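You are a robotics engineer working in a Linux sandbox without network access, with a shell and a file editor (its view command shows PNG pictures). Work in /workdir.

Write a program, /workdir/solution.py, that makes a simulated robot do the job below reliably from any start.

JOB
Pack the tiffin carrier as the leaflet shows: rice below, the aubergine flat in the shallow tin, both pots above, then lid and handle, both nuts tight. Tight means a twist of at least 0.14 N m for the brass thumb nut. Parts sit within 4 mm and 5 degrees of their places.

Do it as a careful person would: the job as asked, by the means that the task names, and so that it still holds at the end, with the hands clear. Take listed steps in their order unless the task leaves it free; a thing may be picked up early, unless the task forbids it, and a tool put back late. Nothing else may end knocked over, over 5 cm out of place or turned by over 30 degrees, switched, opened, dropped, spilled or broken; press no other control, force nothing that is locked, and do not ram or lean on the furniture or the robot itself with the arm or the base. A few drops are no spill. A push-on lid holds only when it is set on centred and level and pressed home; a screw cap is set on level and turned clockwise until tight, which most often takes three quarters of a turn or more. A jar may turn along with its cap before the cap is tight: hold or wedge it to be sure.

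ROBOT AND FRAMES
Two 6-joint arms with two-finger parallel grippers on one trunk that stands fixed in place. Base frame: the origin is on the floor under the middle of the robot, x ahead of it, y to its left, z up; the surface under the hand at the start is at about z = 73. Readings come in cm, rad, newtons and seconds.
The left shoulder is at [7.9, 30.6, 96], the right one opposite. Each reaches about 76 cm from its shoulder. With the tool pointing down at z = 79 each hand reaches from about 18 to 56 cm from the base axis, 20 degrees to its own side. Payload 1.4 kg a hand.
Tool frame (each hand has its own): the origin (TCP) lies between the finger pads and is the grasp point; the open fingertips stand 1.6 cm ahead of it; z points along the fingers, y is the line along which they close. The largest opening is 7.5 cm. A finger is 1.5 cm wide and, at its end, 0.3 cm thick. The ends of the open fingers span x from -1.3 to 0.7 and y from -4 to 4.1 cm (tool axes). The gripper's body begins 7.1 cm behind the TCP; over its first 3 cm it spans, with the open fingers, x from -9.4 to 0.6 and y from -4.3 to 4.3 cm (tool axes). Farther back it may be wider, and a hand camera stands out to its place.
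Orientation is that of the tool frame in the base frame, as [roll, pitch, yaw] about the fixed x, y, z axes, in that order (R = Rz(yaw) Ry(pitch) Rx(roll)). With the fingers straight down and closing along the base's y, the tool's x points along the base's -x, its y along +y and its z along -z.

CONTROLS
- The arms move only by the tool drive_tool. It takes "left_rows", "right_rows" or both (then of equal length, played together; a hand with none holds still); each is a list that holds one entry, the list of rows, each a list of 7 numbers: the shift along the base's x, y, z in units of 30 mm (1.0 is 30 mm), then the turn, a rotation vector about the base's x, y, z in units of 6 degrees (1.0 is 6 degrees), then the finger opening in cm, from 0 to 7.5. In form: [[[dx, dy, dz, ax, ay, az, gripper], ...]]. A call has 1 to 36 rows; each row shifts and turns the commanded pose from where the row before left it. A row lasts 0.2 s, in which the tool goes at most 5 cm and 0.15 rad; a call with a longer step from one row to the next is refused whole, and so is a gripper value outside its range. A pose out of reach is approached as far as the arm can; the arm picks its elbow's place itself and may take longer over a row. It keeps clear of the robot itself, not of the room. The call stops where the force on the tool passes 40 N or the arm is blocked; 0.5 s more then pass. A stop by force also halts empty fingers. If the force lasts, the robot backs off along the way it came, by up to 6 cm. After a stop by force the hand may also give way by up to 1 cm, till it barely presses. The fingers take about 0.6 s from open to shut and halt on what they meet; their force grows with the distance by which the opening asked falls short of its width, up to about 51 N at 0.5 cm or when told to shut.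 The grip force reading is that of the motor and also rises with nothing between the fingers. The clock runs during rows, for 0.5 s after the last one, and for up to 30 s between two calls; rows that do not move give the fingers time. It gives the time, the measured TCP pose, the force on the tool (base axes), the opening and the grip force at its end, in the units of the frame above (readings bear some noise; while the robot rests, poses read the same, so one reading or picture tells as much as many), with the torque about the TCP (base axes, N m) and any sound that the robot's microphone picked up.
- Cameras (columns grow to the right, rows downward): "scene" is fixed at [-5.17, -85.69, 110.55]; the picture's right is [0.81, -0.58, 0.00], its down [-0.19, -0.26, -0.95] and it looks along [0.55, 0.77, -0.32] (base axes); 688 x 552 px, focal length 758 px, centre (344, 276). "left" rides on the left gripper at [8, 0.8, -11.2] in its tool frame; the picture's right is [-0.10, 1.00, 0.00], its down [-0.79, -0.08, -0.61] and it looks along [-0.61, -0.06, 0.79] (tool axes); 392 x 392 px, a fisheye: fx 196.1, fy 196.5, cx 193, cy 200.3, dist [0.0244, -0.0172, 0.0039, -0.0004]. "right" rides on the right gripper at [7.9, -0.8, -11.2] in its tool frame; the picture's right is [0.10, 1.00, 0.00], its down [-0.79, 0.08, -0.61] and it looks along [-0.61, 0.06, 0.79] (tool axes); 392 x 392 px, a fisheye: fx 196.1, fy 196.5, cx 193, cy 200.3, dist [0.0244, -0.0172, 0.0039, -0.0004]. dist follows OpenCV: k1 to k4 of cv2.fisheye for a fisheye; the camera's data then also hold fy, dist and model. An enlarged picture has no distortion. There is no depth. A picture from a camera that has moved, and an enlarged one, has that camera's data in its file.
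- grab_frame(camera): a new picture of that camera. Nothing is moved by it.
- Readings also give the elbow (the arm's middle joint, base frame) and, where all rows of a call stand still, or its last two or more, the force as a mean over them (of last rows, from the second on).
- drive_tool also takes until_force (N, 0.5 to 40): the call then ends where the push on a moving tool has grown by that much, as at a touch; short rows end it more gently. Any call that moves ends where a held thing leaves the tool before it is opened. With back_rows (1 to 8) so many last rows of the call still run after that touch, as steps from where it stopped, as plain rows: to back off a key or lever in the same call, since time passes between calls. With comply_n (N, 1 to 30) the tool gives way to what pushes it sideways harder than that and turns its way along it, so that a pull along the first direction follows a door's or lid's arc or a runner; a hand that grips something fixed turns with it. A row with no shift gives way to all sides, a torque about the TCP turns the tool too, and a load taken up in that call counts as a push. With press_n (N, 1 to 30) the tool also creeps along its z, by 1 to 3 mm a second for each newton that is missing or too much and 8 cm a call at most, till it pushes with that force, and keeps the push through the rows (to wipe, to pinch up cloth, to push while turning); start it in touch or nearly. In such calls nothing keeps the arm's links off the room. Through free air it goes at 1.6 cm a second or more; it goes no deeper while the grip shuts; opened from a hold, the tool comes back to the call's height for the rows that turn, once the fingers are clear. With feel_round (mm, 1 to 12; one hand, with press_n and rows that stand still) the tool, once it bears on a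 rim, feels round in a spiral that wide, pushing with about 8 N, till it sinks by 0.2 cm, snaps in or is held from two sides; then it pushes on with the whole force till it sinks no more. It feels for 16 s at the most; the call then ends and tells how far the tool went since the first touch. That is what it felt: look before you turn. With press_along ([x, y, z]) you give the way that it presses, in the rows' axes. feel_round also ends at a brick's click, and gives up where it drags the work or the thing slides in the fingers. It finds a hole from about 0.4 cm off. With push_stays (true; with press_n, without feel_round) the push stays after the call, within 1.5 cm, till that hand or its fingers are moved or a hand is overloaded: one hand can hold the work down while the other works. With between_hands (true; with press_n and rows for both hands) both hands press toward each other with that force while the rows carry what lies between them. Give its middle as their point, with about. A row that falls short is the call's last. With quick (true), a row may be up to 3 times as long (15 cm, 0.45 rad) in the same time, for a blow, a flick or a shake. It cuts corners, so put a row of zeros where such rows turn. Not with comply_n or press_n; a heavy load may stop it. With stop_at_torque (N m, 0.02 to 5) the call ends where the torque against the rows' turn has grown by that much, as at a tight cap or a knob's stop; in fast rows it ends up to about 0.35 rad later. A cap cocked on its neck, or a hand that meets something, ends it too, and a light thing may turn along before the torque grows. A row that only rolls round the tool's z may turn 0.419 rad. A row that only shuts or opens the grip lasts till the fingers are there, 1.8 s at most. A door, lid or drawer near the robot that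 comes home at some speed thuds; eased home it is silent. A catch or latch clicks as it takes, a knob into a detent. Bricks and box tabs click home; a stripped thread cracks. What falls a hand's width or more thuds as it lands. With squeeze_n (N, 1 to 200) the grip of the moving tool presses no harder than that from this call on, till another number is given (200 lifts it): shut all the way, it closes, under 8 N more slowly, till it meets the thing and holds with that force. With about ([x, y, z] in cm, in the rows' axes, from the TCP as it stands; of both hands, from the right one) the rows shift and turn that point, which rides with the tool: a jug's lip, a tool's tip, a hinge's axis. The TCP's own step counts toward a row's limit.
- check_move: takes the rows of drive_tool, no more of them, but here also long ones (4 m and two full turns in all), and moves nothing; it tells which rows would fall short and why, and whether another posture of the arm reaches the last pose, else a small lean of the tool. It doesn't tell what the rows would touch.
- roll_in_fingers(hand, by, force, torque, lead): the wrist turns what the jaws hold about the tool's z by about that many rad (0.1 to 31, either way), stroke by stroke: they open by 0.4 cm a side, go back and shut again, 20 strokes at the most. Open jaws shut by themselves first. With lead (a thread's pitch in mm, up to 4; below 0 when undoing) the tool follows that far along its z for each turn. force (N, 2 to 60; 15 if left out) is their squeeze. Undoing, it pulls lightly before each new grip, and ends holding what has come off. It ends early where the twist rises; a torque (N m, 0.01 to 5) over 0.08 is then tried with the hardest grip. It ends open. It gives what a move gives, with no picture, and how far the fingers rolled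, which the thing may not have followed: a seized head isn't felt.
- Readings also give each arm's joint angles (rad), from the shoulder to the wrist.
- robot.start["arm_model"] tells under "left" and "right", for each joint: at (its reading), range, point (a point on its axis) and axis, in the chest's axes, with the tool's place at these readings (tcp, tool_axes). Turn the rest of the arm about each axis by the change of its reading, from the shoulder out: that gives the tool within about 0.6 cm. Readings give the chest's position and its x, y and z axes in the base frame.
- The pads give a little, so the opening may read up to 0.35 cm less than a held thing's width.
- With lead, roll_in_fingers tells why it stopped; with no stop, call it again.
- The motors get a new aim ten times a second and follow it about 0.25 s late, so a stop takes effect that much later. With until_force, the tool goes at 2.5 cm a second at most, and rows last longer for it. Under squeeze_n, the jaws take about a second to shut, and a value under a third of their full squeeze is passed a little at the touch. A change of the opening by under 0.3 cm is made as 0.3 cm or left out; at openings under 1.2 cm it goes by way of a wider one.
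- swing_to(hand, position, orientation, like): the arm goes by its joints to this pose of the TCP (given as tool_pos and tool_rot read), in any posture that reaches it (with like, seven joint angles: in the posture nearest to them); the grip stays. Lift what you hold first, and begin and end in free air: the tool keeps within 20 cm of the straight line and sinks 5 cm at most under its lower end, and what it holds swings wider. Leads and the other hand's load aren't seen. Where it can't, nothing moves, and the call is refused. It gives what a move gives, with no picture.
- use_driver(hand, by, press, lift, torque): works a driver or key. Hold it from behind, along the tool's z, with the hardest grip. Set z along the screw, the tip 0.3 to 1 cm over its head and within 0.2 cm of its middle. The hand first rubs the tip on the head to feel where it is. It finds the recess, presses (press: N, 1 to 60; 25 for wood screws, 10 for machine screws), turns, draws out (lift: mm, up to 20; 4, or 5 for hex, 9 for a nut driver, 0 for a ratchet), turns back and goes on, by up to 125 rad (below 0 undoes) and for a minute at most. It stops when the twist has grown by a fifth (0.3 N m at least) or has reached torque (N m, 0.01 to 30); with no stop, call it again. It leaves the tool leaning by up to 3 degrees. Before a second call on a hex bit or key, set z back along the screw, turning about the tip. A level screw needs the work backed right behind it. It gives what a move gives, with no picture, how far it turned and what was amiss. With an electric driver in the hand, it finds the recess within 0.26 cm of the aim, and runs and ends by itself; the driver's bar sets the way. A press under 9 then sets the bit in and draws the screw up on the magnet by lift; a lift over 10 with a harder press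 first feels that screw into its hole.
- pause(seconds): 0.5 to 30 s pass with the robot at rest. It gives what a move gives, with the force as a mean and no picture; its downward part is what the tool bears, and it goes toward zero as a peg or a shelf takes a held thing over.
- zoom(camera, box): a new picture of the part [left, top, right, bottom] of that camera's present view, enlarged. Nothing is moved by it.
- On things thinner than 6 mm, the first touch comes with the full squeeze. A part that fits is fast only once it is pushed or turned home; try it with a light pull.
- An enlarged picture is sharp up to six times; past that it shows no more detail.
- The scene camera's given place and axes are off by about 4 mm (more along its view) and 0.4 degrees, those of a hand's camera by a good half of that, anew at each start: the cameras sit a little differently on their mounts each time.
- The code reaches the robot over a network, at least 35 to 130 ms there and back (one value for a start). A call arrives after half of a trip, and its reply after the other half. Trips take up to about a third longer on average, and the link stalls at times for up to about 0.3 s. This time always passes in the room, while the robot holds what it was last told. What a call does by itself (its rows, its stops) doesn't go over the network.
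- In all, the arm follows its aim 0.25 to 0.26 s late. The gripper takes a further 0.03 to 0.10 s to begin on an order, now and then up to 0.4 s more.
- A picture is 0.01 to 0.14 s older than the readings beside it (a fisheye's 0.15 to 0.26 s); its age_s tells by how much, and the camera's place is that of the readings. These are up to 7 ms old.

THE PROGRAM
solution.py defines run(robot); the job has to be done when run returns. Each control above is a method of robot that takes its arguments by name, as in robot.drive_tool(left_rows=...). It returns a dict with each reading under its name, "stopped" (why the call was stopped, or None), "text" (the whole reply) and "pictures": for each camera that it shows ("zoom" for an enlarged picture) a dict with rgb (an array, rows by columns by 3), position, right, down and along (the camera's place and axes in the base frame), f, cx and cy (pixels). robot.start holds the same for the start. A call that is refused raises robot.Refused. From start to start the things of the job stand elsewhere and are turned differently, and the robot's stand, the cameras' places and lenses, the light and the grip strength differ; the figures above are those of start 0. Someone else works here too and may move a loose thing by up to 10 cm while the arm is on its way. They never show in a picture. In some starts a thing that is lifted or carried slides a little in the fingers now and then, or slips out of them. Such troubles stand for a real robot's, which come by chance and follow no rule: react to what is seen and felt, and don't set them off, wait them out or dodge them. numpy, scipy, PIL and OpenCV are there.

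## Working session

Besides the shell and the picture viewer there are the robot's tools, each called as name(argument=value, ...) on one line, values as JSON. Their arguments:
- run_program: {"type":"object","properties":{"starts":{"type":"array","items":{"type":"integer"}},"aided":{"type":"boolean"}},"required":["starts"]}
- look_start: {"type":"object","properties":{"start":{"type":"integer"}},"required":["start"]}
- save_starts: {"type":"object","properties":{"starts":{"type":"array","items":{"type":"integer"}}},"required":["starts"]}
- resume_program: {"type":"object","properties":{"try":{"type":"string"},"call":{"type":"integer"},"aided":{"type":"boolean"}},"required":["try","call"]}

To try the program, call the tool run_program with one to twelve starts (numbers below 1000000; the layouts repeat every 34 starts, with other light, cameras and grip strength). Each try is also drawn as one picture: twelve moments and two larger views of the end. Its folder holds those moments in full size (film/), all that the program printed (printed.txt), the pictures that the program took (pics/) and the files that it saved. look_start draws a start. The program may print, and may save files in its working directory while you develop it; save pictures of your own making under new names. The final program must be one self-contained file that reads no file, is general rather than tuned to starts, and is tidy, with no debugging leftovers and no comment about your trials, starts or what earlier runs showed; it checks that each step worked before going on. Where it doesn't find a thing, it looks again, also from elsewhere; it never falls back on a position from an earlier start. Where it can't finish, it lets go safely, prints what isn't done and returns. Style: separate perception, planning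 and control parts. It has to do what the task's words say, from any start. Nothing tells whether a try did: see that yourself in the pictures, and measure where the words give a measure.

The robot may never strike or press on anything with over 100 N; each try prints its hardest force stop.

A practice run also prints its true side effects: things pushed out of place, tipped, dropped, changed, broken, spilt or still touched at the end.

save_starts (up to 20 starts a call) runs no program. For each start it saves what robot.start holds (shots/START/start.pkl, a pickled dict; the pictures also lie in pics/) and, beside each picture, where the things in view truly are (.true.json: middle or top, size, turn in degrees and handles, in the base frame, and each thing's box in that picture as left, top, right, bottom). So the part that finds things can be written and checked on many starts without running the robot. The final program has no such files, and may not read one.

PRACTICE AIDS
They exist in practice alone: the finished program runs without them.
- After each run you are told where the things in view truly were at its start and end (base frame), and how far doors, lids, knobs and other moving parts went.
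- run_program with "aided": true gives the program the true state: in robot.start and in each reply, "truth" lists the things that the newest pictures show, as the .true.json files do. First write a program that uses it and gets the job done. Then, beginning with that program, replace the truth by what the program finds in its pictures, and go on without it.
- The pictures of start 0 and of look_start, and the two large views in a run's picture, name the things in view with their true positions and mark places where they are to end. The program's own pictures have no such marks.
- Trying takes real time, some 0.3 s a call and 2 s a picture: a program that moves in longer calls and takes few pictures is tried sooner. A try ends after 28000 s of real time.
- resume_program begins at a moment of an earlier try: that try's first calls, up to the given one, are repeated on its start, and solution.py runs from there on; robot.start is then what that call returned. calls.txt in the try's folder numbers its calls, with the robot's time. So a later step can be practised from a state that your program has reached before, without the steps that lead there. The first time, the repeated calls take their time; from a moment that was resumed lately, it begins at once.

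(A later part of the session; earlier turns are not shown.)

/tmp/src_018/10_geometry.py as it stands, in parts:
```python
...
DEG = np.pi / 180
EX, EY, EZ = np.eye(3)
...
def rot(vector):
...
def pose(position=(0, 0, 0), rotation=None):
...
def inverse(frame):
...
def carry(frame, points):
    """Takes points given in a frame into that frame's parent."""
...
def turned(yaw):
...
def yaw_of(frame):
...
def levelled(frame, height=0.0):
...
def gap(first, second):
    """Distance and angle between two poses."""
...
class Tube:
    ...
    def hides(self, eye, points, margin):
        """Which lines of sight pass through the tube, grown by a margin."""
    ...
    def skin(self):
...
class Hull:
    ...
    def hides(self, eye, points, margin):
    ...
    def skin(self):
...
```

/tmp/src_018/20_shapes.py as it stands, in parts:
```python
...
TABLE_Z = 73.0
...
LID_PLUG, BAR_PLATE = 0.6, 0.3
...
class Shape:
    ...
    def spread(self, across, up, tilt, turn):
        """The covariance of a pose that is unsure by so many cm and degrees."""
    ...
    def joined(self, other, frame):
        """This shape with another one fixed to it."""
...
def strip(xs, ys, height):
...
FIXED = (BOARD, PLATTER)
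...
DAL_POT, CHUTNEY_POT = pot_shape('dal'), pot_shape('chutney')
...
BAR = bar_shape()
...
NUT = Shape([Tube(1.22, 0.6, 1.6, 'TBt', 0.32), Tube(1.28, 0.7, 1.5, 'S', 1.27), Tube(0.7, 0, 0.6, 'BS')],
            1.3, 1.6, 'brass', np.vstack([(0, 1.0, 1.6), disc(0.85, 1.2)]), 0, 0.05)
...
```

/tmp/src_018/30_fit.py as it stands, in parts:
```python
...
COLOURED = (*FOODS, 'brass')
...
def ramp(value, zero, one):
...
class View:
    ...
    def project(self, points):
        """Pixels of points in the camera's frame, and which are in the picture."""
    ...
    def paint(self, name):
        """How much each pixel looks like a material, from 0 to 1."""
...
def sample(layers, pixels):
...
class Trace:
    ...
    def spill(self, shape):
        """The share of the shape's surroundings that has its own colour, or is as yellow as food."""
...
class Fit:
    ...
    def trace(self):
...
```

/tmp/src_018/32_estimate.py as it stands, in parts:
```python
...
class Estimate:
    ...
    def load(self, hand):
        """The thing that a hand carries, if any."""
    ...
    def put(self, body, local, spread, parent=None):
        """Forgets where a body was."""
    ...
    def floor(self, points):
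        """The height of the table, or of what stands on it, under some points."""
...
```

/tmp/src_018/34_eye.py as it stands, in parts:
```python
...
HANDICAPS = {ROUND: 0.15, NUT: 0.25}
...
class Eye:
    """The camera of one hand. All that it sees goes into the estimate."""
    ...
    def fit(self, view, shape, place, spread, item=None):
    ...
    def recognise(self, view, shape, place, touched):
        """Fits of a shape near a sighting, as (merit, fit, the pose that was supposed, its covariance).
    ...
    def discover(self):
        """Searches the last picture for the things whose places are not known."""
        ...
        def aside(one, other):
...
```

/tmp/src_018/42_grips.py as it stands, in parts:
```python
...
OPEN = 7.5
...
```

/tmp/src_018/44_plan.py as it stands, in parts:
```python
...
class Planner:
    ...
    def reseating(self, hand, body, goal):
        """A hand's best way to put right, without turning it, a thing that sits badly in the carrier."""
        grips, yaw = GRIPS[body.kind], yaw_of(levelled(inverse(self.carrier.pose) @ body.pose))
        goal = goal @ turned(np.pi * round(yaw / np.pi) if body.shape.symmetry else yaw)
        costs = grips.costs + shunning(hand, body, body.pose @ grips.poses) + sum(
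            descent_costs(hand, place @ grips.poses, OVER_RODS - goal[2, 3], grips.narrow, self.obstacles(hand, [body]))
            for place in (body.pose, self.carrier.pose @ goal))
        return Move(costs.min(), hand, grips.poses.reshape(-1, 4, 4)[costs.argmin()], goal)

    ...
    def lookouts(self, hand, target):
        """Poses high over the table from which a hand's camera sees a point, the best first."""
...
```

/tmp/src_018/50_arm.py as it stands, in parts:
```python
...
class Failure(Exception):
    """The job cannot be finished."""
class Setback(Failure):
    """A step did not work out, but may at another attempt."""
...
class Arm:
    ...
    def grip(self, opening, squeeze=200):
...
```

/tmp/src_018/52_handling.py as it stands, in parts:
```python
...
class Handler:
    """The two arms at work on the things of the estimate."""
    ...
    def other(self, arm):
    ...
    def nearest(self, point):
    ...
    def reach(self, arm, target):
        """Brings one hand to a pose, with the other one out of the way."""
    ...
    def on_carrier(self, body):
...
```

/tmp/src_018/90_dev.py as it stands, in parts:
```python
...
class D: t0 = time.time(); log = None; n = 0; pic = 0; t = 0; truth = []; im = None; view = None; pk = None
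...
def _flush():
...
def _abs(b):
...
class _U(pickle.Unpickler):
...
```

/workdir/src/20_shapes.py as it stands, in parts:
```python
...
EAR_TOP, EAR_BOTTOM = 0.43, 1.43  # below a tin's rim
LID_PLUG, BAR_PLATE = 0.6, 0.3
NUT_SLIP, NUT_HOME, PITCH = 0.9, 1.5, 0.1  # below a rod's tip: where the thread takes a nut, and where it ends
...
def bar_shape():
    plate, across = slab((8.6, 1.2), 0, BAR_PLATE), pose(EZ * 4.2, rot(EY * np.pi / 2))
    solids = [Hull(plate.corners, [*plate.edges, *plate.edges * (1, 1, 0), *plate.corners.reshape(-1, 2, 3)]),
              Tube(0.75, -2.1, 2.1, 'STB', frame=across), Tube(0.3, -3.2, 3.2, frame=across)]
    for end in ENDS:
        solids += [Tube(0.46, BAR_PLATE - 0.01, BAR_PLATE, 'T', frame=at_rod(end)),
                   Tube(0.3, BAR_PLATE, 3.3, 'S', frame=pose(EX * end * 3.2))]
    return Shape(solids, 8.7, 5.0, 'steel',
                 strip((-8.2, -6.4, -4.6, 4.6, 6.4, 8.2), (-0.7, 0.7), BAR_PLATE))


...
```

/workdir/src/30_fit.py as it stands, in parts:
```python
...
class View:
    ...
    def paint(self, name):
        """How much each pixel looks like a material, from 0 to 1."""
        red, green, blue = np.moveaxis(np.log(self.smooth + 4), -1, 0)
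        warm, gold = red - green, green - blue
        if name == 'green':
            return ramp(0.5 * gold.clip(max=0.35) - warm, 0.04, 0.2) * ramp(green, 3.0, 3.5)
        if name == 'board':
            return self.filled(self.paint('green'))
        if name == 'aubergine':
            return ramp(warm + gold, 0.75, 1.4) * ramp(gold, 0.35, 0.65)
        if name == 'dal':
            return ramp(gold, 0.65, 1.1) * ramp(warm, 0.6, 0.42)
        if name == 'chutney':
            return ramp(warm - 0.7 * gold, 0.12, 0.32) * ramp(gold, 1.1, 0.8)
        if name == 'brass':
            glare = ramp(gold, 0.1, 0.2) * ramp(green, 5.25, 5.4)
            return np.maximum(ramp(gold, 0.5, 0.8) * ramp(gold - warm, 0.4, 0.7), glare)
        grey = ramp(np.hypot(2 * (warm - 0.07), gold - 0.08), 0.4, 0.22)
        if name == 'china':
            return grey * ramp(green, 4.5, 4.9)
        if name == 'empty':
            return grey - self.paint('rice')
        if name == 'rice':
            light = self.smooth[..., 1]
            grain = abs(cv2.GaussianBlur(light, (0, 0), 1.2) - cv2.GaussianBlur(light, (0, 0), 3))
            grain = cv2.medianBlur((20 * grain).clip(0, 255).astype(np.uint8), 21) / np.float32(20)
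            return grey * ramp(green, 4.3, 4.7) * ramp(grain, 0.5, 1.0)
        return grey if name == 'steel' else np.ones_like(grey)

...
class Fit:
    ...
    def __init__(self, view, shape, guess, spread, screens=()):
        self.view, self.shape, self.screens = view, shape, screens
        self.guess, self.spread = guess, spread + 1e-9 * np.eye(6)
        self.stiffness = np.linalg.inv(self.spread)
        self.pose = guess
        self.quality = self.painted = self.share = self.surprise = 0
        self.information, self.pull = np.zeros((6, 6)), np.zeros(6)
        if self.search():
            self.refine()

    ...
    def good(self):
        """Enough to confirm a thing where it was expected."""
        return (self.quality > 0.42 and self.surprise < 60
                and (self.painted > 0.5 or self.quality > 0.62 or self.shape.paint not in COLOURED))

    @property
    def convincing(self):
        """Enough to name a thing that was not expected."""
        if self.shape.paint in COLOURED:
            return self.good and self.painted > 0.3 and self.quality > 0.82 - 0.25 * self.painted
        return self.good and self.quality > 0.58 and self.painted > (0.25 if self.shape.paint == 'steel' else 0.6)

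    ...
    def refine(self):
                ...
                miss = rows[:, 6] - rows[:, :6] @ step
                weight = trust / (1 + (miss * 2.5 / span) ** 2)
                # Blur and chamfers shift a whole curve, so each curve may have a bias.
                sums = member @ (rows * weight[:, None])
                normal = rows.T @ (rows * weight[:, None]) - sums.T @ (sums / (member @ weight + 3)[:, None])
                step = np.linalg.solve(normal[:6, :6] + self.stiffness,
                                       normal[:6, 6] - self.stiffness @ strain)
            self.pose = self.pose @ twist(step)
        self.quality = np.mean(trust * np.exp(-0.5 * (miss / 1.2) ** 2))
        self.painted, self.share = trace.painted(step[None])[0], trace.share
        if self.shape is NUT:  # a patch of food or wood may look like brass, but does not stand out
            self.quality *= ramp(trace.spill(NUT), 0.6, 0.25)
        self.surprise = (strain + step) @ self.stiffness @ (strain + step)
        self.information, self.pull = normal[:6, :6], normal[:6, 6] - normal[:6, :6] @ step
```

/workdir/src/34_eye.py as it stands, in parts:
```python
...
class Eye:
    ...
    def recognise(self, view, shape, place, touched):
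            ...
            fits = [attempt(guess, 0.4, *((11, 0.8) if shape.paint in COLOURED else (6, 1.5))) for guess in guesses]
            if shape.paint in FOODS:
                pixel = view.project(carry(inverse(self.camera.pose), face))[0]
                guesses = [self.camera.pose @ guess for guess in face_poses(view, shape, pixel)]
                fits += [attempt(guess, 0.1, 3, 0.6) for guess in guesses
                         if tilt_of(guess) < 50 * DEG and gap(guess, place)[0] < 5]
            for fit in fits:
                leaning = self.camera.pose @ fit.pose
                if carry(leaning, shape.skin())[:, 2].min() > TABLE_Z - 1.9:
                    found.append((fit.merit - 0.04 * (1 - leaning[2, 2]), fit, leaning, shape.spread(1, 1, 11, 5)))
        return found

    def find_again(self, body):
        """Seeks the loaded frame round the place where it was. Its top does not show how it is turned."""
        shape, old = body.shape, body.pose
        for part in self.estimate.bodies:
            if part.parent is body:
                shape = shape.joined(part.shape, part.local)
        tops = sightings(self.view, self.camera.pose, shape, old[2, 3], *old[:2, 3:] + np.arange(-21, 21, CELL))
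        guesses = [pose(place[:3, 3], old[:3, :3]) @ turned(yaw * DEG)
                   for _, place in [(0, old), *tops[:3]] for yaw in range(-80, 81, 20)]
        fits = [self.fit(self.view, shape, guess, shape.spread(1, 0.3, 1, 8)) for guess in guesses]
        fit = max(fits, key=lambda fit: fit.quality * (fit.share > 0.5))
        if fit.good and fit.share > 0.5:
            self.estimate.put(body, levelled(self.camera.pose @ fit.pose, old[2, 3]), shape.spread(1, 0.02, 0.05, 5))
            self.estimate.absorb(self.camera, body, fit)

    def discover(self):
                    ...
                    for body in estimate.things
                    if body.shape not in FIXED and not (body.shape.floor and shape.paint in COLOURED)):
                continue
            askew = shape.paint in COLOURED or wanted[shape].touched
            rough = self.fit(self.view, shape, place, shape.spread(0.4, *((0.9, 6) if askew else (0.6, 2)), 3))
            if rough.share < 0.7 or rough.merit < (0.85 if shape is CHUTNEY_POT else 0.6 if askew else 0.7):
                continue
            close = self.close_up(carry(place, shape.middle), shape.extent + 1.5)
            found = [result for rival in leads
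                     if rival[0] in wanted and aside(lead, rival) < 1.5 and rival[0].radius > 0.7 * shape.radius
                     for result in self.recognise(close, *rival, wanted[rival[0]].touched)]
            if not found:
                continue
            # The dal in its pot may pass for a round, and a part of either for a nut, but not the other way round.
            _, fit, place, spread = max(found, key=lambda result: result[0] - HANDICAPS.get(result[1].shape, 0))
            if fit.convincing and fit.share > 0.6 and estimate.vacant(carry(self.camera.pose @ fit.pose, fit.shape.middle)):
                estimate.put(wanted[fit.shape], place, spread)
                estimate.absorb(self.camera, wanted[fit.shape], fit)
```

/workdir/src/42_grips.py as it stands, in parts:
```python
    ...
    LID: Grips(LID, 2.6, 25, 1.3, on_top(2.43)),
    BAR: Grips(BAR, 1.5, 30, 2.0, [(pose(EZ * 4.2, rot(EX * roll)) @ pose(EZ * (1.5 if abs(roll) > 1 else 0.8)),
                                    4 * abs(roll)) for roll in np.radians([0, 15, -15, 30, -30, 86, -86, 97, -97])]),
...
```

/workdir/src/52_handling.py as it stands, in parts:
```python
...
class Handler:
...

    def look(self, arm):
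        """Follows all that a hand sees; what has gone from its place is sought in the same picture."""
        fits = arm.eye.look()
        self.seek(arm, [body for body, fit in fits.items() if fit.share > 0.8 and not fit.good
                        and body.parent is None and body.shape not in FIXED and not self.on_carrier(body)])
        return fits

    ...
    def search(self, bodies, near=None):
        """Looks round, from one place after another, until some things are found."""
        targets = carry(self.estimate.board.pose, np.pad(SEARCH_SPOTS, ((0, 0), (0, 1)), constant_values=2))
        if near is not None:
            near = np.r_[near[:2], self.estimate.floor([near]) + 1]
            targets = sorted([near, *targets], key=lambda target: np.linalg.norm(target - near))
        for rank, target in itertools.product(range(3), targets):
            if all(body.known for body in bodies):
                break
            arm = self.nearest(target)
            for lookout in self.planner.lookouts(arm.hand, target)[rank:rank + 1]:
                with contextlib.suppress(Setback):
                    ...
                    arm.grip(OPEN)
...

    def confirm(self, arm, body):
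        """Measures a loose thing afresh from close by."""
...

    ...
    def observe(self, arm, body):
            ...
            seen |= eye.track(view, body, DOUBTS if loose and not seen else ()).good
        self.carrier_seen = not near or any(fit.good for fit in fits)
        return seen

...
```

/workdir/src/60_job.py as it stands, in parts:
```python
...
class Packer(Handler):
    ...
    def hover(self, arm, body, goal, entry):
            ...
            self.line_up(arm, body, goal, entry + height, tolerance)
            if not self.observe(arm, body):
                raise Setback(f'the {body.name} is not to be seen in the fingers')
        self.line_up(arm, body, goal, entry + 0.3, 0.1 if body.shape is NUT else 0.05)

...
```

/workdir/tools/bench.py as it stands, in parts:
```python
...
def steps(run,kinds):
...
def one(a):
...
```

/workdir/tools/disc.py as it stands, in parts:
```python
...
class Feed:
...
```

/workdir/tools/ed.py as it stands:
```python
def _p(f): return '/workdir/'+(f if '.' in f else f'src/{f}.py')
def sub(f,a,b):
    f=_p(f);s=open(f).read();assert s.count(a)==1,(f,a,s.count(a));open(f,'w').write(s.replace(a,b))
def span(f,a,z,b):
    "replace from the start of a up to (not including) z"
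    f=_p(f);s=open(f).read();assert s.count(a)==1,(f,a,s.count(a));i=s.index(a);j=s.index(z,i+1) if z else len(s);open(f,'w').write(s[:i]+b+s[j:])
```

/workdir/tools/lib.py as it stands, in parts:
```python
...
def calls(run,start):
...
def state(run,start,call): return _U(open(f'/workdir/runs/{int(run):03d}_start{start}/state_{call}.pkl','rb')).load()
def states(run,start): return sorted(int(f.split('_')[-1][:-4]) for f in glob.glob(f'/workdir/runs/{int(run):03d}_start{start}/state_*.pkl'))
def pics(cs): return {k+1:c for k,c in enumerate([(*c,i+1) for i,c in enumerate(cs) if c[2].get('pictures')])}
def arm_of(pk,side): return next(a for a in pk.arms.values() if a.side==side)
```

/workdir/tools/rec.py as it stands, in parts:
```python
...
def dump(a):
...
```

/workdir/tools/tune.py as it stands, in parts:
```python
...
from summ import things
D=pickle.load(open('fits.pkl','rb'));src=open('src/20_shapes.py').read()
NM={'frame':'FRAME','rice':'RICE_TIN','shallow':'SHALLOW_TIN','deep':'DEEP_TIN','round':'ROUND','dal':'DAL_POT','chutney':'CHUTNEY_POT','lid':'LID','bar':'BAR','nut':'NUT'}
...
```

View /tmp/m.png

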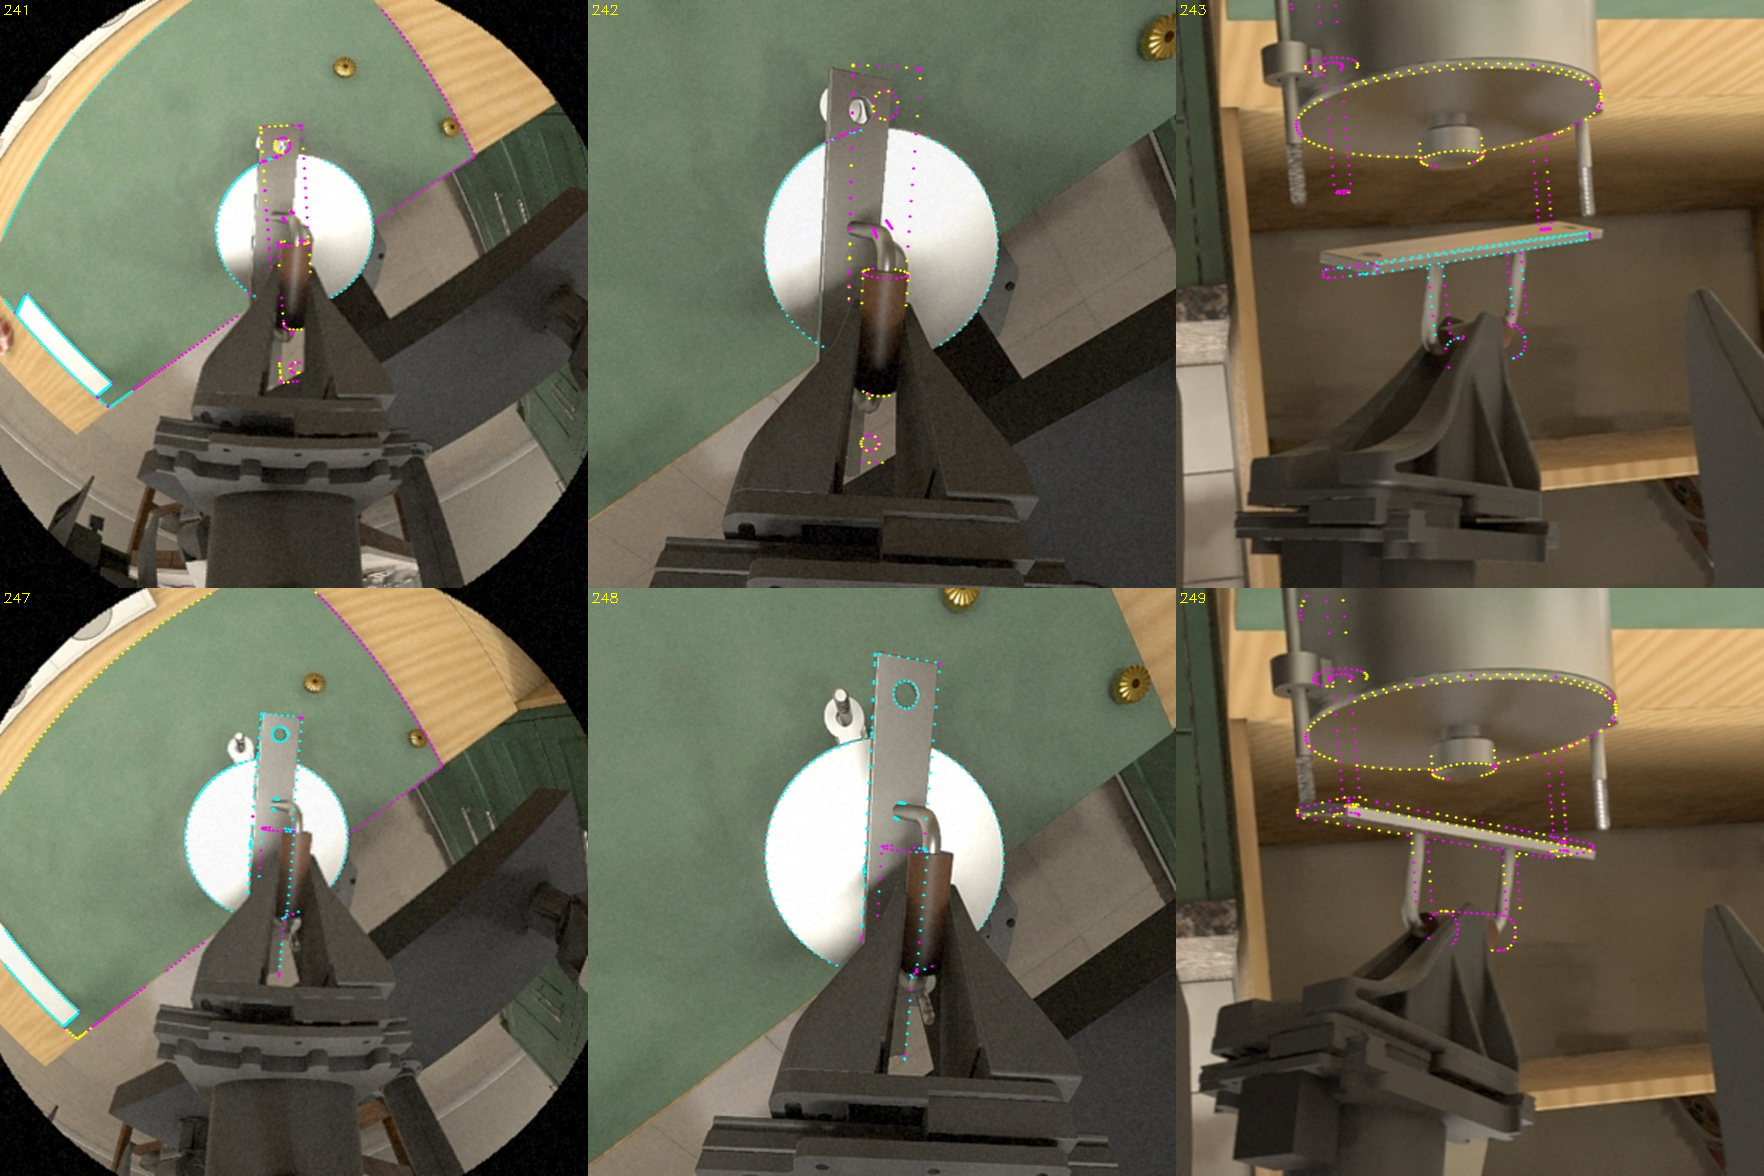

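```bash
cd /workdir; cat > tools/_e.py <<'E'
from ed import *
sub('44_plan',"yaw_of(levelled(inverse(self.carrier.pose) @ body.pose))","yaw_of(levelled(inverse(self.carrier.pose @ goal) @ body.pose))")
sub('30_fit',"self.quality = self.painted = self.share = self.surprise = 0","self.quality = self.at_rods = self.painted = self.share = self.surprise = 0")
sub('30_fit',"""        self.quality = np.mean(trust * np.exp(-0.5 * (miss / 1.2) ** 2))
""","""        matches, outer = trust * np.exp(-0.5 * (miss / 1.2) ** 2), abs(trace.points[:, 0]) > 6.7
        self.quality, self.at_rods = matches.mean(), matches[outer].sum() / max(outer.sum(), 20)
""")
E
python3 tools/_e.py
cat > tools/rods.py <<'E'
# rods.py RUN shapes: at_rods of the carrier's fits per observe, true and with a false yaw
from bench import *
import replay as R_;R_._draw=lambda *a:0
from replay import _true
rec=[];ot=Eye.track;oo=Handler.observe;cur=[]
def track(e,v,item,*a):
    pk=D.robot.pk
    if item is pk.carrier:
        sp=e.estimate.spread(item,e.camera)
        neg=[e.fit(v,item.shape,item.pose@turned(y*DEG),sp,item) for y in(-12,20,-45,90)]
        f=ot(e,v,item,*a);cur.append([x.at_rods*x.good for x in[f,*neg]]);return f
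    return ot(e,v,item,*a)
def observe(s,a,b):
    cur.clear();r=oo(s,a,b)
    if len(cur)==3:rec.append((b.name,D.pic,np.array(cur)))
    return r
Eye.track=track;Handler.observe=observe
def two(a):rec.clear();one(a);return [(a[1],*x) for x in rec]
R=sum(mp.Pool(2).map(two,steps(sys.argv[1],sys.argv[2].split(',')),1),[])
pickle.dump(R,open(f'/tmp/rods{sys.argv[1]}.pkl','wb'))
for n in sorted({r[1] for r in R}):
    X=[r for r in R if r[1]==n];A=np.array([r[3].max(0) for r in X])
    print(n,len(X),'pos',np.percentile(A[:,0],[0,3,10,50]),'neg',np.percentile(A[:,1:],[50,90,97,100]),[(r[0],r[2],round(r[3][:,0].max(),2)) for r in X if r[3][:,0].max()<.45][:9])
E
time timeout 560 python3 tools/rods.py 18 rice,shallow,deep,bar,nut,lid,dal 2>&1 | sed 's/np.float64//g' | tail
```

```text
dal pot 33 pos [0.58 0.6  0.61 0.7 ] neg [0.2  0.29 0.33 0.37] []
deep tin 60 pos [0.51 0.58 0.62 0.68] neg [0.   0.2  0.33 0.47] []
handle 65 pos [0.34 0.36 0.39 0.53] neg [0.14 0.26 0.29 0.43] [(70, 239, (0.44)), (70, 242, (0.39)), (70, 245, (0.43)), (75, 243, (0.38)), (77, 249, (0.42)), (77, 252, (0.44)), (77, 255, (0.39)), (77, 258, (0.35)), (77, 261, (0.34))]
lid 44 pos [0.46 0.48 0.53 0.64] neg [0.   0.21 0.26 0.35] []
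nut 105 pos [0.02 0.24 0.41 0.57] neg [0.08 0.28 0.34 0.49] [(62, 347, (0.41)), (70, 259, (0.41)), (70, 262, (0.41)), (70, 265, (0.41)), (70, 271, (0.44)), (70, 300, (0.42)), (77, 343, (0.02)), (77, 346, (0.07)), (77, 349, (0.06))]
shallow tin 60 pos [0.56 0.56 0.69 0.78] neg [0.16 0.33 0.4  0.47] []
real	5m37.081s
user	10m53.115s
sys	0m3.195s
```

```bash
cd /workdir; cat > tools/again.py <<'E'
# again.py RUN shapes: all hypotheses of find_again on recorded fisheye pictures
from bench import *
import replay as R_;R_._draw=lambda *a:0
rec=[];ol=Eye.look
def look(e):
    r=ol(e);body=D.robot.pk.carrier
    if body.loaded and body in r and r[body].share>.4 and (D.pic*7)%10<3:
        shape,old=body.shape,body.pose;body.known=False
        for part in e.estimate.bodies:
            if part.parent is body:shape=shape.joined(part.shape,part.local)
        o=np.random.uniform(-10,10);d=np.r_[np.random.normal(size=2)*.6,0]
        fits=[e.fit(e.view,shape,pose(d)@old@turned((y+o)*DEG),shape.spread(1,.3,1,8)) for y in range(-80,81,20)]
        body.known=True
        rec.append((D.pic,len(shape.solids),np.linalg.norm(body.centre-e.camera.pose[:3,3]),np.array([(f.quality,f.at_rods,f.share,f.good,abs((yaw_of(inverse(old)@e.camera.pose@f.pose)/DEG+90)%180-90)) for f in fits])))
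    return r
Eye.look=look
def two(a):rec.clear();one(a);return [(a[1],*x) for x in rec]
R=sum(mp.Pool(2).map(two,[a for a in steps(sys.argv[1],sys.argv[2].split(',')) if a[1] not in(73,75)],1),[])
pickle.dump(R,open(f'/tmp/again{sys.argv[1]}.pkl','wb'))
E
time timeout 570 python3 tools/again.py 18 shallow,dal,bar,nut 2>&1 | tail -5
cat > tools/_a.py <<'E'
import pickle,numpy as np
R=pickle.load(open('/tmp/again18.pkl','rb'));print(len(R))
for w in(0,.5,1,2):
  for th,mg in((0,0),(.35,0),(.45,0),(.35,.08),(.35,.15),(0,.15)):
    ok=bad=0;B=[]
    for s,p,n,d,A in R:
        sc=(A[:,0]+w*A[:,1])*(A[:,2]>.5);k=sc.argmax();a=A[k]
        if a[3] and a[2]>.5 and a[1]>th and a[1]-np.median(A[:,1])>mg-(mg==0):
            if a[4]<5:ok+=1
            else:bad+=1;B.append((s,p,int(d),int(a[4])))
    print(w,th,mg,ok,bad,B[:5])
E
python3 tools/_a.py
```

```text
63
0 0 0 52 6 [(77, 250, 25, 14), (77, 270, 46, 60), (89, 280, 26, 17), (89, 283, 25, 17), (89, 286, 24, 16)]
0 0.35 0 52 1 [(77, 270, 46, 60)]
0 0.45 0 46 0 []
0 0.35 0.08 52 0 []
0 0.35 0.15 52 0 []
0 0 0.15 52 2 [(77, 250, 25, 14), (97, 250, 26, 15)]
0.5 0 0 52 6 [(77, 250, 25, 14), (77, 270, 46, 16), (89, 280, 26, 27), (89, 283, 25, 17), (89, 286, 24, 16)]
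0.5 0.35 0 52 1 [(77, 270, 46, 16)]
0.5 0.45 0 46 1 [(77, 270, 46, 16)]
0.5 0.35 0.08 52 1 [(77, 270, 46, 16)]
0.5 0.35 0.15 52 0 []
0.5 0 0.15 52 2 [(77, 250, 25, 14), (97, 250, 26, 15)]
1 0 0 52 6 [(77, 250, 25, 14), (77, 270, 46, 16), (89, 280, 26, 27), (89, 283, 25, 17), (89, 286, 24, 16)]
1 0.35 0 52 1 [(77, 270, 46, 16)]
1 0.45 0 46 1 [(77, 270, 46, 16)]
1 0.35 0.08 52 1 [(77, 270, 46, 16)]
1 0.35 0.15 52 0 []
1 0 0.15 52 2 [(77, 250, 25, 14), (97, 250, 26, 15)]
2 0 0 52 6 [(77, 250, 25, 14), (77, 270, 46, 16), (89, 280, 26, 27), (89, 283, 25, 17), (89, 286, 24, 16)]
2 0.35 0 52 1 [(77, 270, 46, 16)]
2 0.45 0 46 1 [(77, 270, 46, 16)]
2 0.35 0.08 52 1 [(77, 270, 46, 16)]
2 0.35 0.15 52 0 []
2 0 0.15 52 2 [(77, 250, 25, 14), (97, 250, 26, 15)]
real	2m15.821s
user	4m16.079s
sys	0m2.052s
```

```bash
cd /workdir; cat > tools/_e.py <<'E'
from ed import *
sub('30_fit',"""        return (self.quality > 0.42 and self.surprise < 60
                and (self.painted > 0.5 or self.quality > 0.62 or self.shape.paint not in COLOURED))
""","""        pallor = ramp(self.painted, 0.5, 0.15) * (self.shape.paint in COLOURED)
        return self.quality > 0.42 + 0.2 * pallor and self.surprise < 60
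""")
span('34_eye',"        guesses = [pose(place[:3, 3], old[:3, :3]) @ turned(yaw * DEG)","            self.estimate.put(body, levelled(self.camera","""        sweeps = [[self.fit(self.view, shape, pose(place[:3, 3], old[:3, :3]) @ turned(yaw * DEG), shape.spread(1, 0.3, 1, 8))
                   for yaw in range(-80, 81, 20)] for _, place in [(0, old), *tops[:3]]]
        fit, sweep = max(((fit, sweep) for sweep in sweeps for fit in sweep),
                         key=lambda pair: (pair[0].quality + 0.5 * pair[0].at_rods) * (pair[0].share > 0.5))
        by_chance = np.median([other.at_rods for other in sweep])
        if fit.good and fit.share > 0.5 and fit.at_rods > max(0.35, by_chance + 0.15):
""")
sub('34_eye',"""                if carry(leaning, shape.skin())[:, 2].min() > TABLE_Z - 1.9:
""","""                skin = carry(leaning, shape.skin())
                if TABLE_Z - 1.9 < skin[:, 2].min() < self.estimate.floor(skin).max() + (5 if touched else 1.9):
""")
span('34_eye',"            found = [result for rival in leads","            if not found:","""            rivals = [rival for rival in leads if aside(lead, rival) < 1.5 and rival[0].radius > 0.7 * shape.radius]
            if shape in HANDICAPS and DAL_POT not in dict(rivals):
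                rivals.append((DAL_POT, place))
            found = [result for rival in rivals if rival[0] in wanted
                     for result in self.recognise(close, *rival, wanted[rival[0]].touched)]
""")
span('52_handling',"        for rank, target in itertools.product(range(3), targets):","    def confirm","""        for rank in range(3):
            for target in targets:
                if not all(body.known for body in bodies):
                    self.look_out(target, rank)
            lost = {body.name for body in bodies if not body.known}
            if not lost:
                return
            if rank == 0:  # one thing may have been taken for another
                bodies = [*bodies, *filter(self.lies_about, self.estimate.things)]
                for body in bodies:
                    body.known = False
        raise Failure(f'not found: {", ".join(lost)}')

    def look_out(self, target, rank):
        \"\"\"Searches round a point from the best place for that, or from one further down the list.\"\"\"
        arm = self.nearest(target)
        for lookout in self.planner.lookouts(arm.hand, target)[rank:rank + 1]:
            with contextlib.suppress(Setback):
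                self.reach(arm, lookout)
                arm.grip(OPEN)
                self.look(arm)
                arm.eye.discover()

""")
sub('52_handling',"""    def look(self, arm):""","""    def lies_about(self, body):
        return body.parent is None and body.shape not in FIXED and not (body.loaded or self.on_carrier(body))

    def look(self, arm):""")
sub('52_handling',"""if fit.share > 0.8 and not fit.good
                        and body.parent is None and body.shape not in FIXED and not self.on_carrier(body)])""","""
                        if fit.share > 0.8 and not fit.good and self.lies_about(body)])""")
sub('52_handling',"fits.items() \n","fits.items()\n")
sub('52_handling',"any(fit.good for fit in fits)","any(fit.good and fit.at_rods > 0.25 for fit in fits)")
sub('60_job',"""            if not self.observe(arm, body):
                raise Setback(f'the {body.name} is not to be seen in the fingers')
""","""            if not (self.observe(arm, body) and self.carrier_seen):
                raise Setback(f'the {body.name} is not to be seen above the frame')
""")
E
python3 tools/_e.py; sed -n '/^class Tube/,/^class Hull/p' src/10_geometry.py; time python3 tools/disc.py 2>&1 | tail -3
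```

```text
class Tube:
    """A cylinder, with or without a bore, along the z axis of its own frame.

    `edges` names what a picture shows of it: T and B are the outer edges at
    the top and the bottom, t and b those of the bore, S the two flanks.
    """

    def __init__(self, radius, bottom, top, edges='', bore=0.0, frame=None):
        self.radius, self.bottom, self.top = radius, bottom, top
        self.edges, self.bore = edges, bore
        self.frame = np.eye(4) if frame is None else frame
        self.inverse = inverse(self.frame)

    def moved(self, frame):
        return Tube(self.radius, self.bottom, self.top, self.edges, self.bore, frame @ self.frame)

    def outline(self, eye):
        """Curves seen from a point, each as (points, tangents)."""
        curves = []
        for letter in self.edges.replace('S', ''):
            radius = self.radius if letter.isupper() else self.bore
            height = self.top if letter in 'Tt' else self.bottom
            points = ring(radius, height, int(28 * radius ** 0.6))
            curves.append((points, np.cross(EZ, points) / radius))
        eye = carry(self.inverse, eye)
        reach = np.hypot(eye[0], eye[1])
        if 'S' in self.edges and reach > 1.2 * self.radius:
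            count = max(3, int(4 * (self.top - self.bottom) ** 0.7))
            heights = self.bottom + (np.arange(count) + 0.5) / count * (self.top - self.bottom)
            for sign in (1, -1):
                angle = np.arctan2(eye[1], eye[0]) + sign * np.arccos(self.radius / reach)
                flank = self.radius * np.array([np.cos(angle), np.sin(angle), 0])
                curves.append((flank + np.outer(heights, EZ), np.tile(EZ, (count, 1))))
        return [(carry(self.frame, p), t @ self.frame[:3, :3].T) for p, t in curves]

    def hides(self, eye, points, margin):
        """Which lines of sight pass through the tube, grown by a margin."""
        start = carry(self.inverse, points)
        ray = carry(self.inverse, eye) - start + 1e-9
        ends = (np.array([[self.bottom - margin], [self.top + margin]]) - start[:, 2]) / ray[:, 2]
        a = (ray[:, :2] ** 2).sum(1)
        b = (ray[:, :2] * start[:, :2]).sum(1)
        c = (start[:, :2] ** 2).sum(1)
        root = np.sqrt(np.maximum(b * b - a * (c - (self.radius + margin) ** 2), 0))
        enter = np.maximum(np.maximum(ends.min(0), (-b - root) / a), 0)
        leave = np.minimum(np.minimum(ends.max(0), (-b + root) / a), 1)
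        widest = np.maximum((a * enter + 2 * b) * enter, (a * leave + 2 * b) * leave) + c
        return (enter < leave) & (widest > max(self.bore - margin, 0) ** 2)

    def skin(self):
        heights = np.linspace(self.bottom, self.top, 2 + int((self.top - self.bottom) / 2))
        return carry(self.frame, np.vstack([ring(self.radius, z, 3 + int(4 * self.radius)) for z in heights]))

    def distance(self, points):
        points = carry(self.inverse, points)
        radius = np.hypot(points[..., 0], points[..., 1])
        across = np.maximum(radius - self.radius, self.bore - radius if self.bore else -np.inf)
        along = np.maximum(points[..., 2] - self.top, self.bottom - points[..., 2])
        return np.hypot(across.clip(0), along.clip(0)) + np.maximum(across, along).clip(max=0)


class Hull:
10:0 n8 syn6  MISS-nut; 10:1 n4 syn10 BAD p17 round [34.9 46.6 75. ] t33 err[ 0.1  1.1 -0.5] T10; 10:12 n8 syn9  MISS-bar; 10:16 n8 syn5  MISS-nut; 10:20 n8 syn7  MISS-nut; 10:25 n5 syn2 BAD p17 round [26.  30.7 75.7] t22 err[-0.2  0.4  0.1] T0 BAD p26 nut [ 25.5 -27.5  75.9] t20 err[0.9 0.4 0.9] T0; 10:26 n8 syn5  MISS-chutney MISS-nut; 10:4 n4 syn6; 15:34 n8 syn6 BAD p23 nut [ 24.4 -24.   76.5] t19 err[-0.3 -0.3  1.5] T0 MISS-nut; 15:35 n8 syn15 BAD p20 round [34.3 46.4 75. ] t28 err[-0.5  0.9 -0.5] T10 BAD p30 nut [ 35.8 -24.6  75.9] t75 err[-1.   0.2  0.9] T0 MISS-shallow; 15:37 n4 syn13; 15:40 n4 syn7 BAD p18 nut [ 43.4 -35.8  75. ] t17 err[0.  0.1 0. ] T0; 15:42 n6 syn4 BAD p19 round [25.8 41.5 75.6] t0 err[ 0.1 -0.6  0. ] T14 MISS-nut; 15:48 n4 syn7 BAD p23 chutney [ 19.9 -29.9  74.4] t9 err[ 0.2 -0.1 -1.5] T0; 15:49 n8 syn24  MISS-shallow MISS-nut; 15:51 n8 syn3 BAD p17 round [28.6 41.4 75.2] t14 err[ 0.7  1.2 -0.4] T0 MISS-dal; 15:52 n5 syn7 BAD p17 round [37.5 32.9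 73.7] t26 err[ 0.6 -1.  -0.8] T17 BAD p28 nut [ 39.3 -43.8  74.3] t74 err[ 0.8 -1.4 -0.7] T0; 15:56 n5 syn4; 15:62 n3 syn3 BAD p7 round [45.5 42.4 75. ] t0 err[ 0.3  0.6 -0.4] T9 BAD p16 round [19.9 46.3 75. ] t22 err[-0.8  0.7 -0.6] T0; 15:64 n8 syn8  MISS-round; 17:37 n4 syn10 BAD p23 round [30.9 52.  75. ] t22 err[ 0.7  0.8 -0.5] T11; 17:44 n4 syn4 BAD p17 round [33.  34.4 74.6] t27 err[ 0.5  0.2 -1. ] T0 BAD p26 nut [ 33.5 -35.   75.6] t22 err[ 0.2 -0.1  0.6] T0; 17:47 n8 syn5  MISS-bar; 17:48 n8 syn6  MISS-chutney; 17:58 n3 syn1 BAD p17 round [30.1 40.9 75. ] t1 err[-0.4 -0.2 -0.5] T11; 17:62 n3 syn4 BAD p7 round [45.6 42.2 75. ] t0 err[ 0.4  0.4 -0.4] T9; 17:74 n4 syn8 BAD p19 nut [ 43.5 -35.9  75.6] t13 err[0.1 0.  0.6] T0; 17:76 n4 syn3 BAD p21 round [24.8 41.8 75.6] t0 err[-0.9 -0.3  0. ] T14; 17:85 n8 syn4 BAD p16 round [28.8 41.6 75.4] t28 err[ 0.9  1.4 -0.2] T0 MISS-dal MISS-chutney MISS-nut; 17:86 n8 syn6  MISS-dal; 17:90 n8 syn4  MISS-nut; 17:98 n8 syn9  MISS-round; 18:62 n3 syn4 BAD p7 round [45.9 42.3 75. ] t0 err[ 0.7  0.5 -0.4] T9 BAD p14 round [20.7 46.1 75.3] t25 err[-0.   0.5 -0.3] T0; 18:70 n8 syn7 BAD p13 round [22.9 29.7 76.1] t31 err[-0.6  0.3  1.1] T0 MISS-bar; 18:73 n8 syn9 BAD p16 round [29.7 40.  74.6] t30 err[ 0.8  0.5 -0.8] T9 MISS-nut; 18:75 n3 syn1; 18:77 n5 syn3 BAD p17 round [31.9 30.7 74.9] t23 err[ 0.3  0.2 -0.7] T0; 18:79 n5 syn7 BAD p16 round [28.3 46.6 75. ] t0 err[-1.   0.6 -0.4] T9; 18:87 n3 syn2 BAD p17 round [26.2 25.9 75.5] t25 err[ 0.9  0.4 -0. ] T12; 18:89 n8 syn6  MISS-bar; 18:91 n8 syn6  MISS-nut; 18:95 n3 syn9; 18:97 n5 syn5; 18:99 n3 syn8
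real	5m15.466s
user	10m6.474s
sys	0m3.432s
```

```bash
cd /workdir; grep -h "discover" runs/018_start*/log.txt | grep -o "round \[[^]]*\] t[0-9]* err\[[^]]*\] T[0-9]*" | awk '{for(i=1;i<=NF;i++){if($i~/^t[0-9]/)a=$i;if($i~/^T[0-9]/)b=$i};printf "%s/%s ",a,b}'; echo
cat > tools/fall.py <<'E'
# fall.py: discover of the fallen handle on the recorded pictures of 018_73
from disc import *
from replay import _U,_flush,_abs
import copy
def go(k):
    r=Feed();r.syn=0;r.z=500;D.robot=r;D.log=io.StringIO();D.im=None
    pk=_U(open('/workdir/runs/018_start73/state_595.pkl','rb')).load();b=pk.loose[0];b.known=False
    c=PS[k];r.cur,r.k=c,k;r.zooms=list(itertools.takewhile(lambda x:x[0]=='zoom',(PS[j] for j in range(k+1,len(PS)+1))));D.truth=c[2].get('truth')
    e=arm_of(pk,c[1]['camera']).eye;e.look();e.discover();_flush()
    q=' '.join(x.split('?',1)[1].replace('bar','').replace('?','') for x in D.log.getvalue().split('\n') if '?' in x)
    return f"{k}{c[1]['camera'][0]} syn{r.syn} "+(_abs(b)[4:] if b.known else '-')+' '+re.sub(r'v\d+|s\d+| +(?= )','',q)[:90]
st,cs=calls(18,73);PS=pics(cs)
if os.environ.get('X'):exec(os.environ['X'])
print('\n'.join(mp.Pool(2).map(go,[k for k in [*range(237,281),*range(368,383)] if PS[k][0]!='zoom'],1)))
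E
time python3 tools/fall.py
```

```text
t0/T9 t0/T0 t5/T0 t0/T0 t0/T0 t1/T0 t16/T17 t0/T0 t1/T9 t0/T0 t0/T0 t0/T0 t1/T0 t1/T0 t19/T0 t0/T0 t0/T0 t18/T0 t27/T26 t0/T0 t26/T12 t16/T17 t0/T0 t1/T0 t9/T9 t16/T17 t30/T28 t0/T0 t0/T0 t0/T0 t0/T8 t1/T0 t0/T0 t31/T29 t0/T0 t1/T0 t0/T0 t1/T0 t1/T0 t0/T0 
237l syn1 -  49p0 ! 29p62 ! 30p100 57p0 ! 34p58 
239l syn0 -  62p0 ! 35p50 ! 34p100 ! 36p100 
243l syn1 -  56p0 ! 37p94 ! 22p66 ! 30p86 ! 25p98 
248l syn0 - ! 40p100 
251l syn0 -  47p100 
253l syn0 - ! 36p47 ! 33p50 ! 32p100 ! 35p93 ! 39p37 ! 29p57 
257l syn0 - ! 39p100 
259l syn5 - ! 21p50 ! 16p62 ! 39p92 ! 24p61 ! 21p84 ! 20p50 ! 17p63 
260r syn0 -  44p88 
262r syn0 - 
263r syn0 -  44p56 
265r syn1 -  51p97 ! 23p50 50p100 52p100 ! 28p76 ! 36p43 ! 27p96 ! 34p63 
272r syn0 - 
273r syn1 - ! 10p46 
274l syn0 [40.5 28.5 75. ] t97 err[ 0.6 -0.3 -0.1] T97  64p52 
276l syn3 - ! 40p98 ! 28p100 ! 29p100 ! 35p100 
278l syn3 - ! 16p75 ! 33p100 ! 29p100 
280l syn1 -  64p2 ! 31p57 51p100 
368r syn0 - 
369r syn1 - ! 17p100 
370l syn0 -  59p0 ! 41p100 
375l syn0 [40.3 28.6 75. ] t97 err[ 0.4 -0.2 -0.1] T97  77p100 
377l syn1 - ! 36p95 ! 28p100 
379l syn0 - ! 42p50 ! 26p50 51p97 69p0 
real	0m25.165s
user	0m48.001s
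sys	0m0.305s
```

```bash
cd /workdir; cat > tools/_a.py <<'E'
from disc import *
from replay import _U
for d in sorted(glob.glob('/workdir/runs/01[78]_start*')):
    run,st=int(d.split('/')[-1][:3]),int(d.split('start')[-1]);out=[]
    for c in states(run,st)[1:]:
        try:pk=state(run,st,c)
        except Exception:continue
        for b in pk.estimate.things:
            if b.name!='handle':continue
            for a in pk.arms.values():
                e=a.eye;v=e.view
                if gap(v.reading@inverse(a.hand.mount),a.hand.reading)[0]>.2:continue
                p=carry(b.pose,strip((-1.2,0,1.2),[0],4.2));px,sh=v.project(carry(inverse(e.camera.pose),p))
                if sh.all() and not a.hand.shape.hides(a.hand.mount[:3,3],carry(inverse(a.hand.pose),p),.5).any():
                    r,g,bl=np.median(np.log(sample(v.smooth,px[None])[0]+4),0);out.append((r-g,g-bl,g))
    if out:print(run,st,len(out),*np.percentile(out,[10,50,90],axis=0).T)
E
python3 tools/_a.py
```

```text
17 37 30 [0.27 0.41 0.48] [0.26 0.38 0.46] [3.71 4.24 4.45]
17 44 27 [0.18 0.31 0.44] [0.19 0.3  0.39] [3.87 4.28 5.21]
17 47 30 [0.2  0.32 0.41] [0.23 0.32 0.39] [3.75 4.02 4.42]
17 48 26 [0.25 0.36 0.42] [0.19 0.31 0.43] [3.75 4.24 4.47]
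17 58 28 [0.14 0.31 0.41] [0.11 0.31 0.43] [3.97 4.28 4.54]
17 62 16 [0.16 0.32 0.35] [0.14 0.27 0.31] [4.   4.18 4.25]
17 74 17 [0.32 0.39 0.42] [0.33 0.44 0.62] [3.56 3.82 4.24]
17 76 24 [0.25 0.33 0.46] [0.22 0.33 0.5 ] [3.93 4.06 4.3 ]
17 85 21 [0.15 0.35 0.4 ] [0.13 0.39 0.74] [3.47 4.07 4.63]
17 86 24 [0.2  0.36 0.45] [0.27 0.37 0.5 ] [3.91 4.08 4.31]
17 90 20 [0.2  0.26 0.4 ] [0.21 0.31 0.52] [3.84 4.28 4.68]
17 98 25 [0.17 0.36 0.4 ] [0.19 0.32 0.36] [4.02 4.43 4.71]
18 62 26 [0.22 0.29 0.36] [0.17 0.25 0.4 ] [3.98 4.21 4.49]
18 70 27 [0.28 0.37 0.4 ] [0.22 0.32 0.37] [3.74 4.03 4.21]
18 73 24 [-0.19  0.38  0.43] [0.21 0.3  0.37] [4.02 4.24 4.68]
18 75 34 [0.08 0.36 0.41] [0.16 0.3  0.41] [3.88 4.07 4.53]
18 77 21 [0.25 0.35 0.46] [0.19 0.34 0.46] [3.83 4.1  4.54]
18 79 1 [0.38 0.38 0.38] [0.31 0.31 0.31] [4.31 4.31 4.31]
18 87 21 [0.2  0.33 0.4 ] [0.2  0.3  0.34] [3.8  4.17 4.37]
18 89 31 [0.2  0.26 0.44] [0.21 0.32 0.4 ] [3.71 4.04 4.18]
18 91 25 [0.26 0.35 0.43] [0.17 0.29 0.46] [3.58 3.99 4.62]
18 95 28 [0.23 0.37 0.45] [0.21 0.36 0.43] [3.55 4.1  5.11]
18 97 27 [0.17 0.31 0.44] [0.19 0.31 0.38] [3.14 3.77 4.26]
18 99 27 [0.27 0.36 0.45] [0.2  0.33 0.42] [3.84 4.24 4.46]
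```

```bash
cd /workdir; cat > tools/_e.py <<'E'
from ed import *
sub('30_fit',"""            self.quality *= ramp(trace.spill(NUT), 0.6, 0.25)
""","""            self.quality *= ramp(trace.spill(NUT), 0.6, 0.25)
        if self.shape is BAR:  # its plate mirrors what is round it, so it is known by its wooden grip
            wood = trace.points[:, 2] > BAR_GRIP - 0.9
            pixels = self.view.project(carry(self.pose, strip((-1.5, -0.5, 0.5, 1.5), [0], BAR_GRIP)))[0]
            self.painted = sample(self.view.paint('wood'), pixels[None]).mean() * matches[wood].sum() / max(wood.sum(), 10)
""")
sub('30_fit',"""        if name == 'brass':
""","""        if name == 'wood':
            return ramp(warm, 0.12, 0.22)
        if name == 'brass':
""")
sub('30_fit',"""        return self.good and self.quality > 0.58 and""","""        if self.shape is BAR:
            return self.good and self.painted > 0.45 and self.merit > 0.78
        return self.good and self.quality > 0.58 and""")
sub('20_shapes',"LID_PLUG, BAR_PLATE = 0.6, 0.3","LID_PLUG, BAR_PLATE, BAR_GRIP = 0.6, 0.3, 4.2")
sub('20_shapes',"pose(EZ * 4.2, rot(EY","pose(EZ * BAR_GRIP, rot(EY")
sub('42_grips',"(pose(EZ * 4.2, rot(EX * roll))","(pose(EZ * BAR_GRIP, rot(EX * roll))")
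E
python3 tools/_e.py; python3 tools/fall.py;  grep -ho "?bar[^?]*" runs/01[78]_start{[3-689]?,70,74,75,76,77,79}/log.txt | tr -d '\n' | sed 's/?bar//g' | cut -c1-1200
```

```text
237l syn0 [40.5 28.5 75. ] t97 err[ 0.6 -0.3 -0.1] T97  49p65 ! 32p0 
239l syn0 [40.4 28.4 75. ] t97 err[ 0.5 -0.4 -0.1] T97  62p50 ! 35p0 
243l syn0 [40.5 28.4 75. ] t97 err[ 0.6 -0.4 -0.1] T97  56p64 
248l syn0 - 
251l syn1 - ! 32p0 
253l syn0 - ! 36p20 ! 33p0 
257l syn0 - 
259l syn1 - ! 25p29 
260r syn0 - 
262r syn1 - ! 24p22 
263r syn0 - 
265r syn0 - 
272r syn1 - ! 19p33 
273r syn0 - 
274l syn0 [40.5 28.5 75. ] t97 err[ 0.6 -0.3 -0.1] T97  64p86 
276l syn0 - ! 40p64 
278l syn0 - 
280l syn0 [40.4 28.6 75. ] t97 err[ 0.5 -0.2 -0.1] T97  64p67 ! 33p0 
368r syn1 - ! 21p32 
369r syn0 - 
370l syn0 [40.4 28.4 75. ] t97 err[ 0.5 -0.4 -0.1] T97  59p51 
375l syn0 [40.3 28.6 75. ] t97 err[ 0.4 -0.2 -0.1] T97  77p88 
377l syn0 - ! 36p53 
379l syn0 - ! 42p39 ! 26p0 48p15 69p32 
! 15v99p33 ! 14s11v95p81  45v78p100 ! 24v100p100 ! 26v100p94 ! 14s18v88p82  76v100p75 ! 25v100p100 ! 29v100p95  43v88p100  73v100p75 ! 28v94p100 ! 40v100p100  53v91p100  53v100p93 ! 21v100p100  44v100p98 ! 39v100p100 ! 36v100p100 ! 41v96p100  50s11v94p100 ! 25s15v69p100  45v95p100 ! 39v100p8 ! 33s18v73p100 ! 29v100p100 ! 31s10v100p100 ! 33v100p100 ! 39v100p100 ! 41v100p100  65s27v97p75 ! 23s16v95p58 ! 29v76p100 ! 22v97p100 ! 30v86p84 ! 28v96p100 ! 28v95p100 ! 20s12v100p100 ! 21s10v100p100 ! 18s23v94p60 ! 19v98p100 ! 18v61p100 ! 22v100p94 ! 26v92p97 ! 26s20v100p50 ! 20v77p100 ! 35v100p100 ! 29v100p100 ! 15v100p100 ! 35v100p94 ! 28v95p90 ! 30v100p98 ! 31v100p93 ! 16v61p100 ! 20s18v81p56 ! 20v61p100 ! 30v100p100 ! 35v100p100 ! 17v84p82 ! 25v96p100 ! 14v100p100 ! 34s11v100p100 ! 23v100p92 ! 28v100p100  73v100p91  80v100p83 ! 23v100p100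  67s14v100p100 ! 18v100p100 ! 26v100p100 ! 21v100p100 ! 18v72p0 ! 16s11v100p66 ! 34v100p100 ! 34v100p100  84s23v97p79 ! 30s10v73p100  51v92p100  47v100p100 ! 19s15v87p100  49v91p100  46v100p100  44s9v100p100  42v89p100 ! 39v100p100  47v100p100 ! 41v100p100 ! 34s9v100p100 ! 25v100p100 ! 42s12v100p100 ! 39v100p95 ! 37v100p100 ! 33s12v100p100 ! 36v86p100 ! 
```

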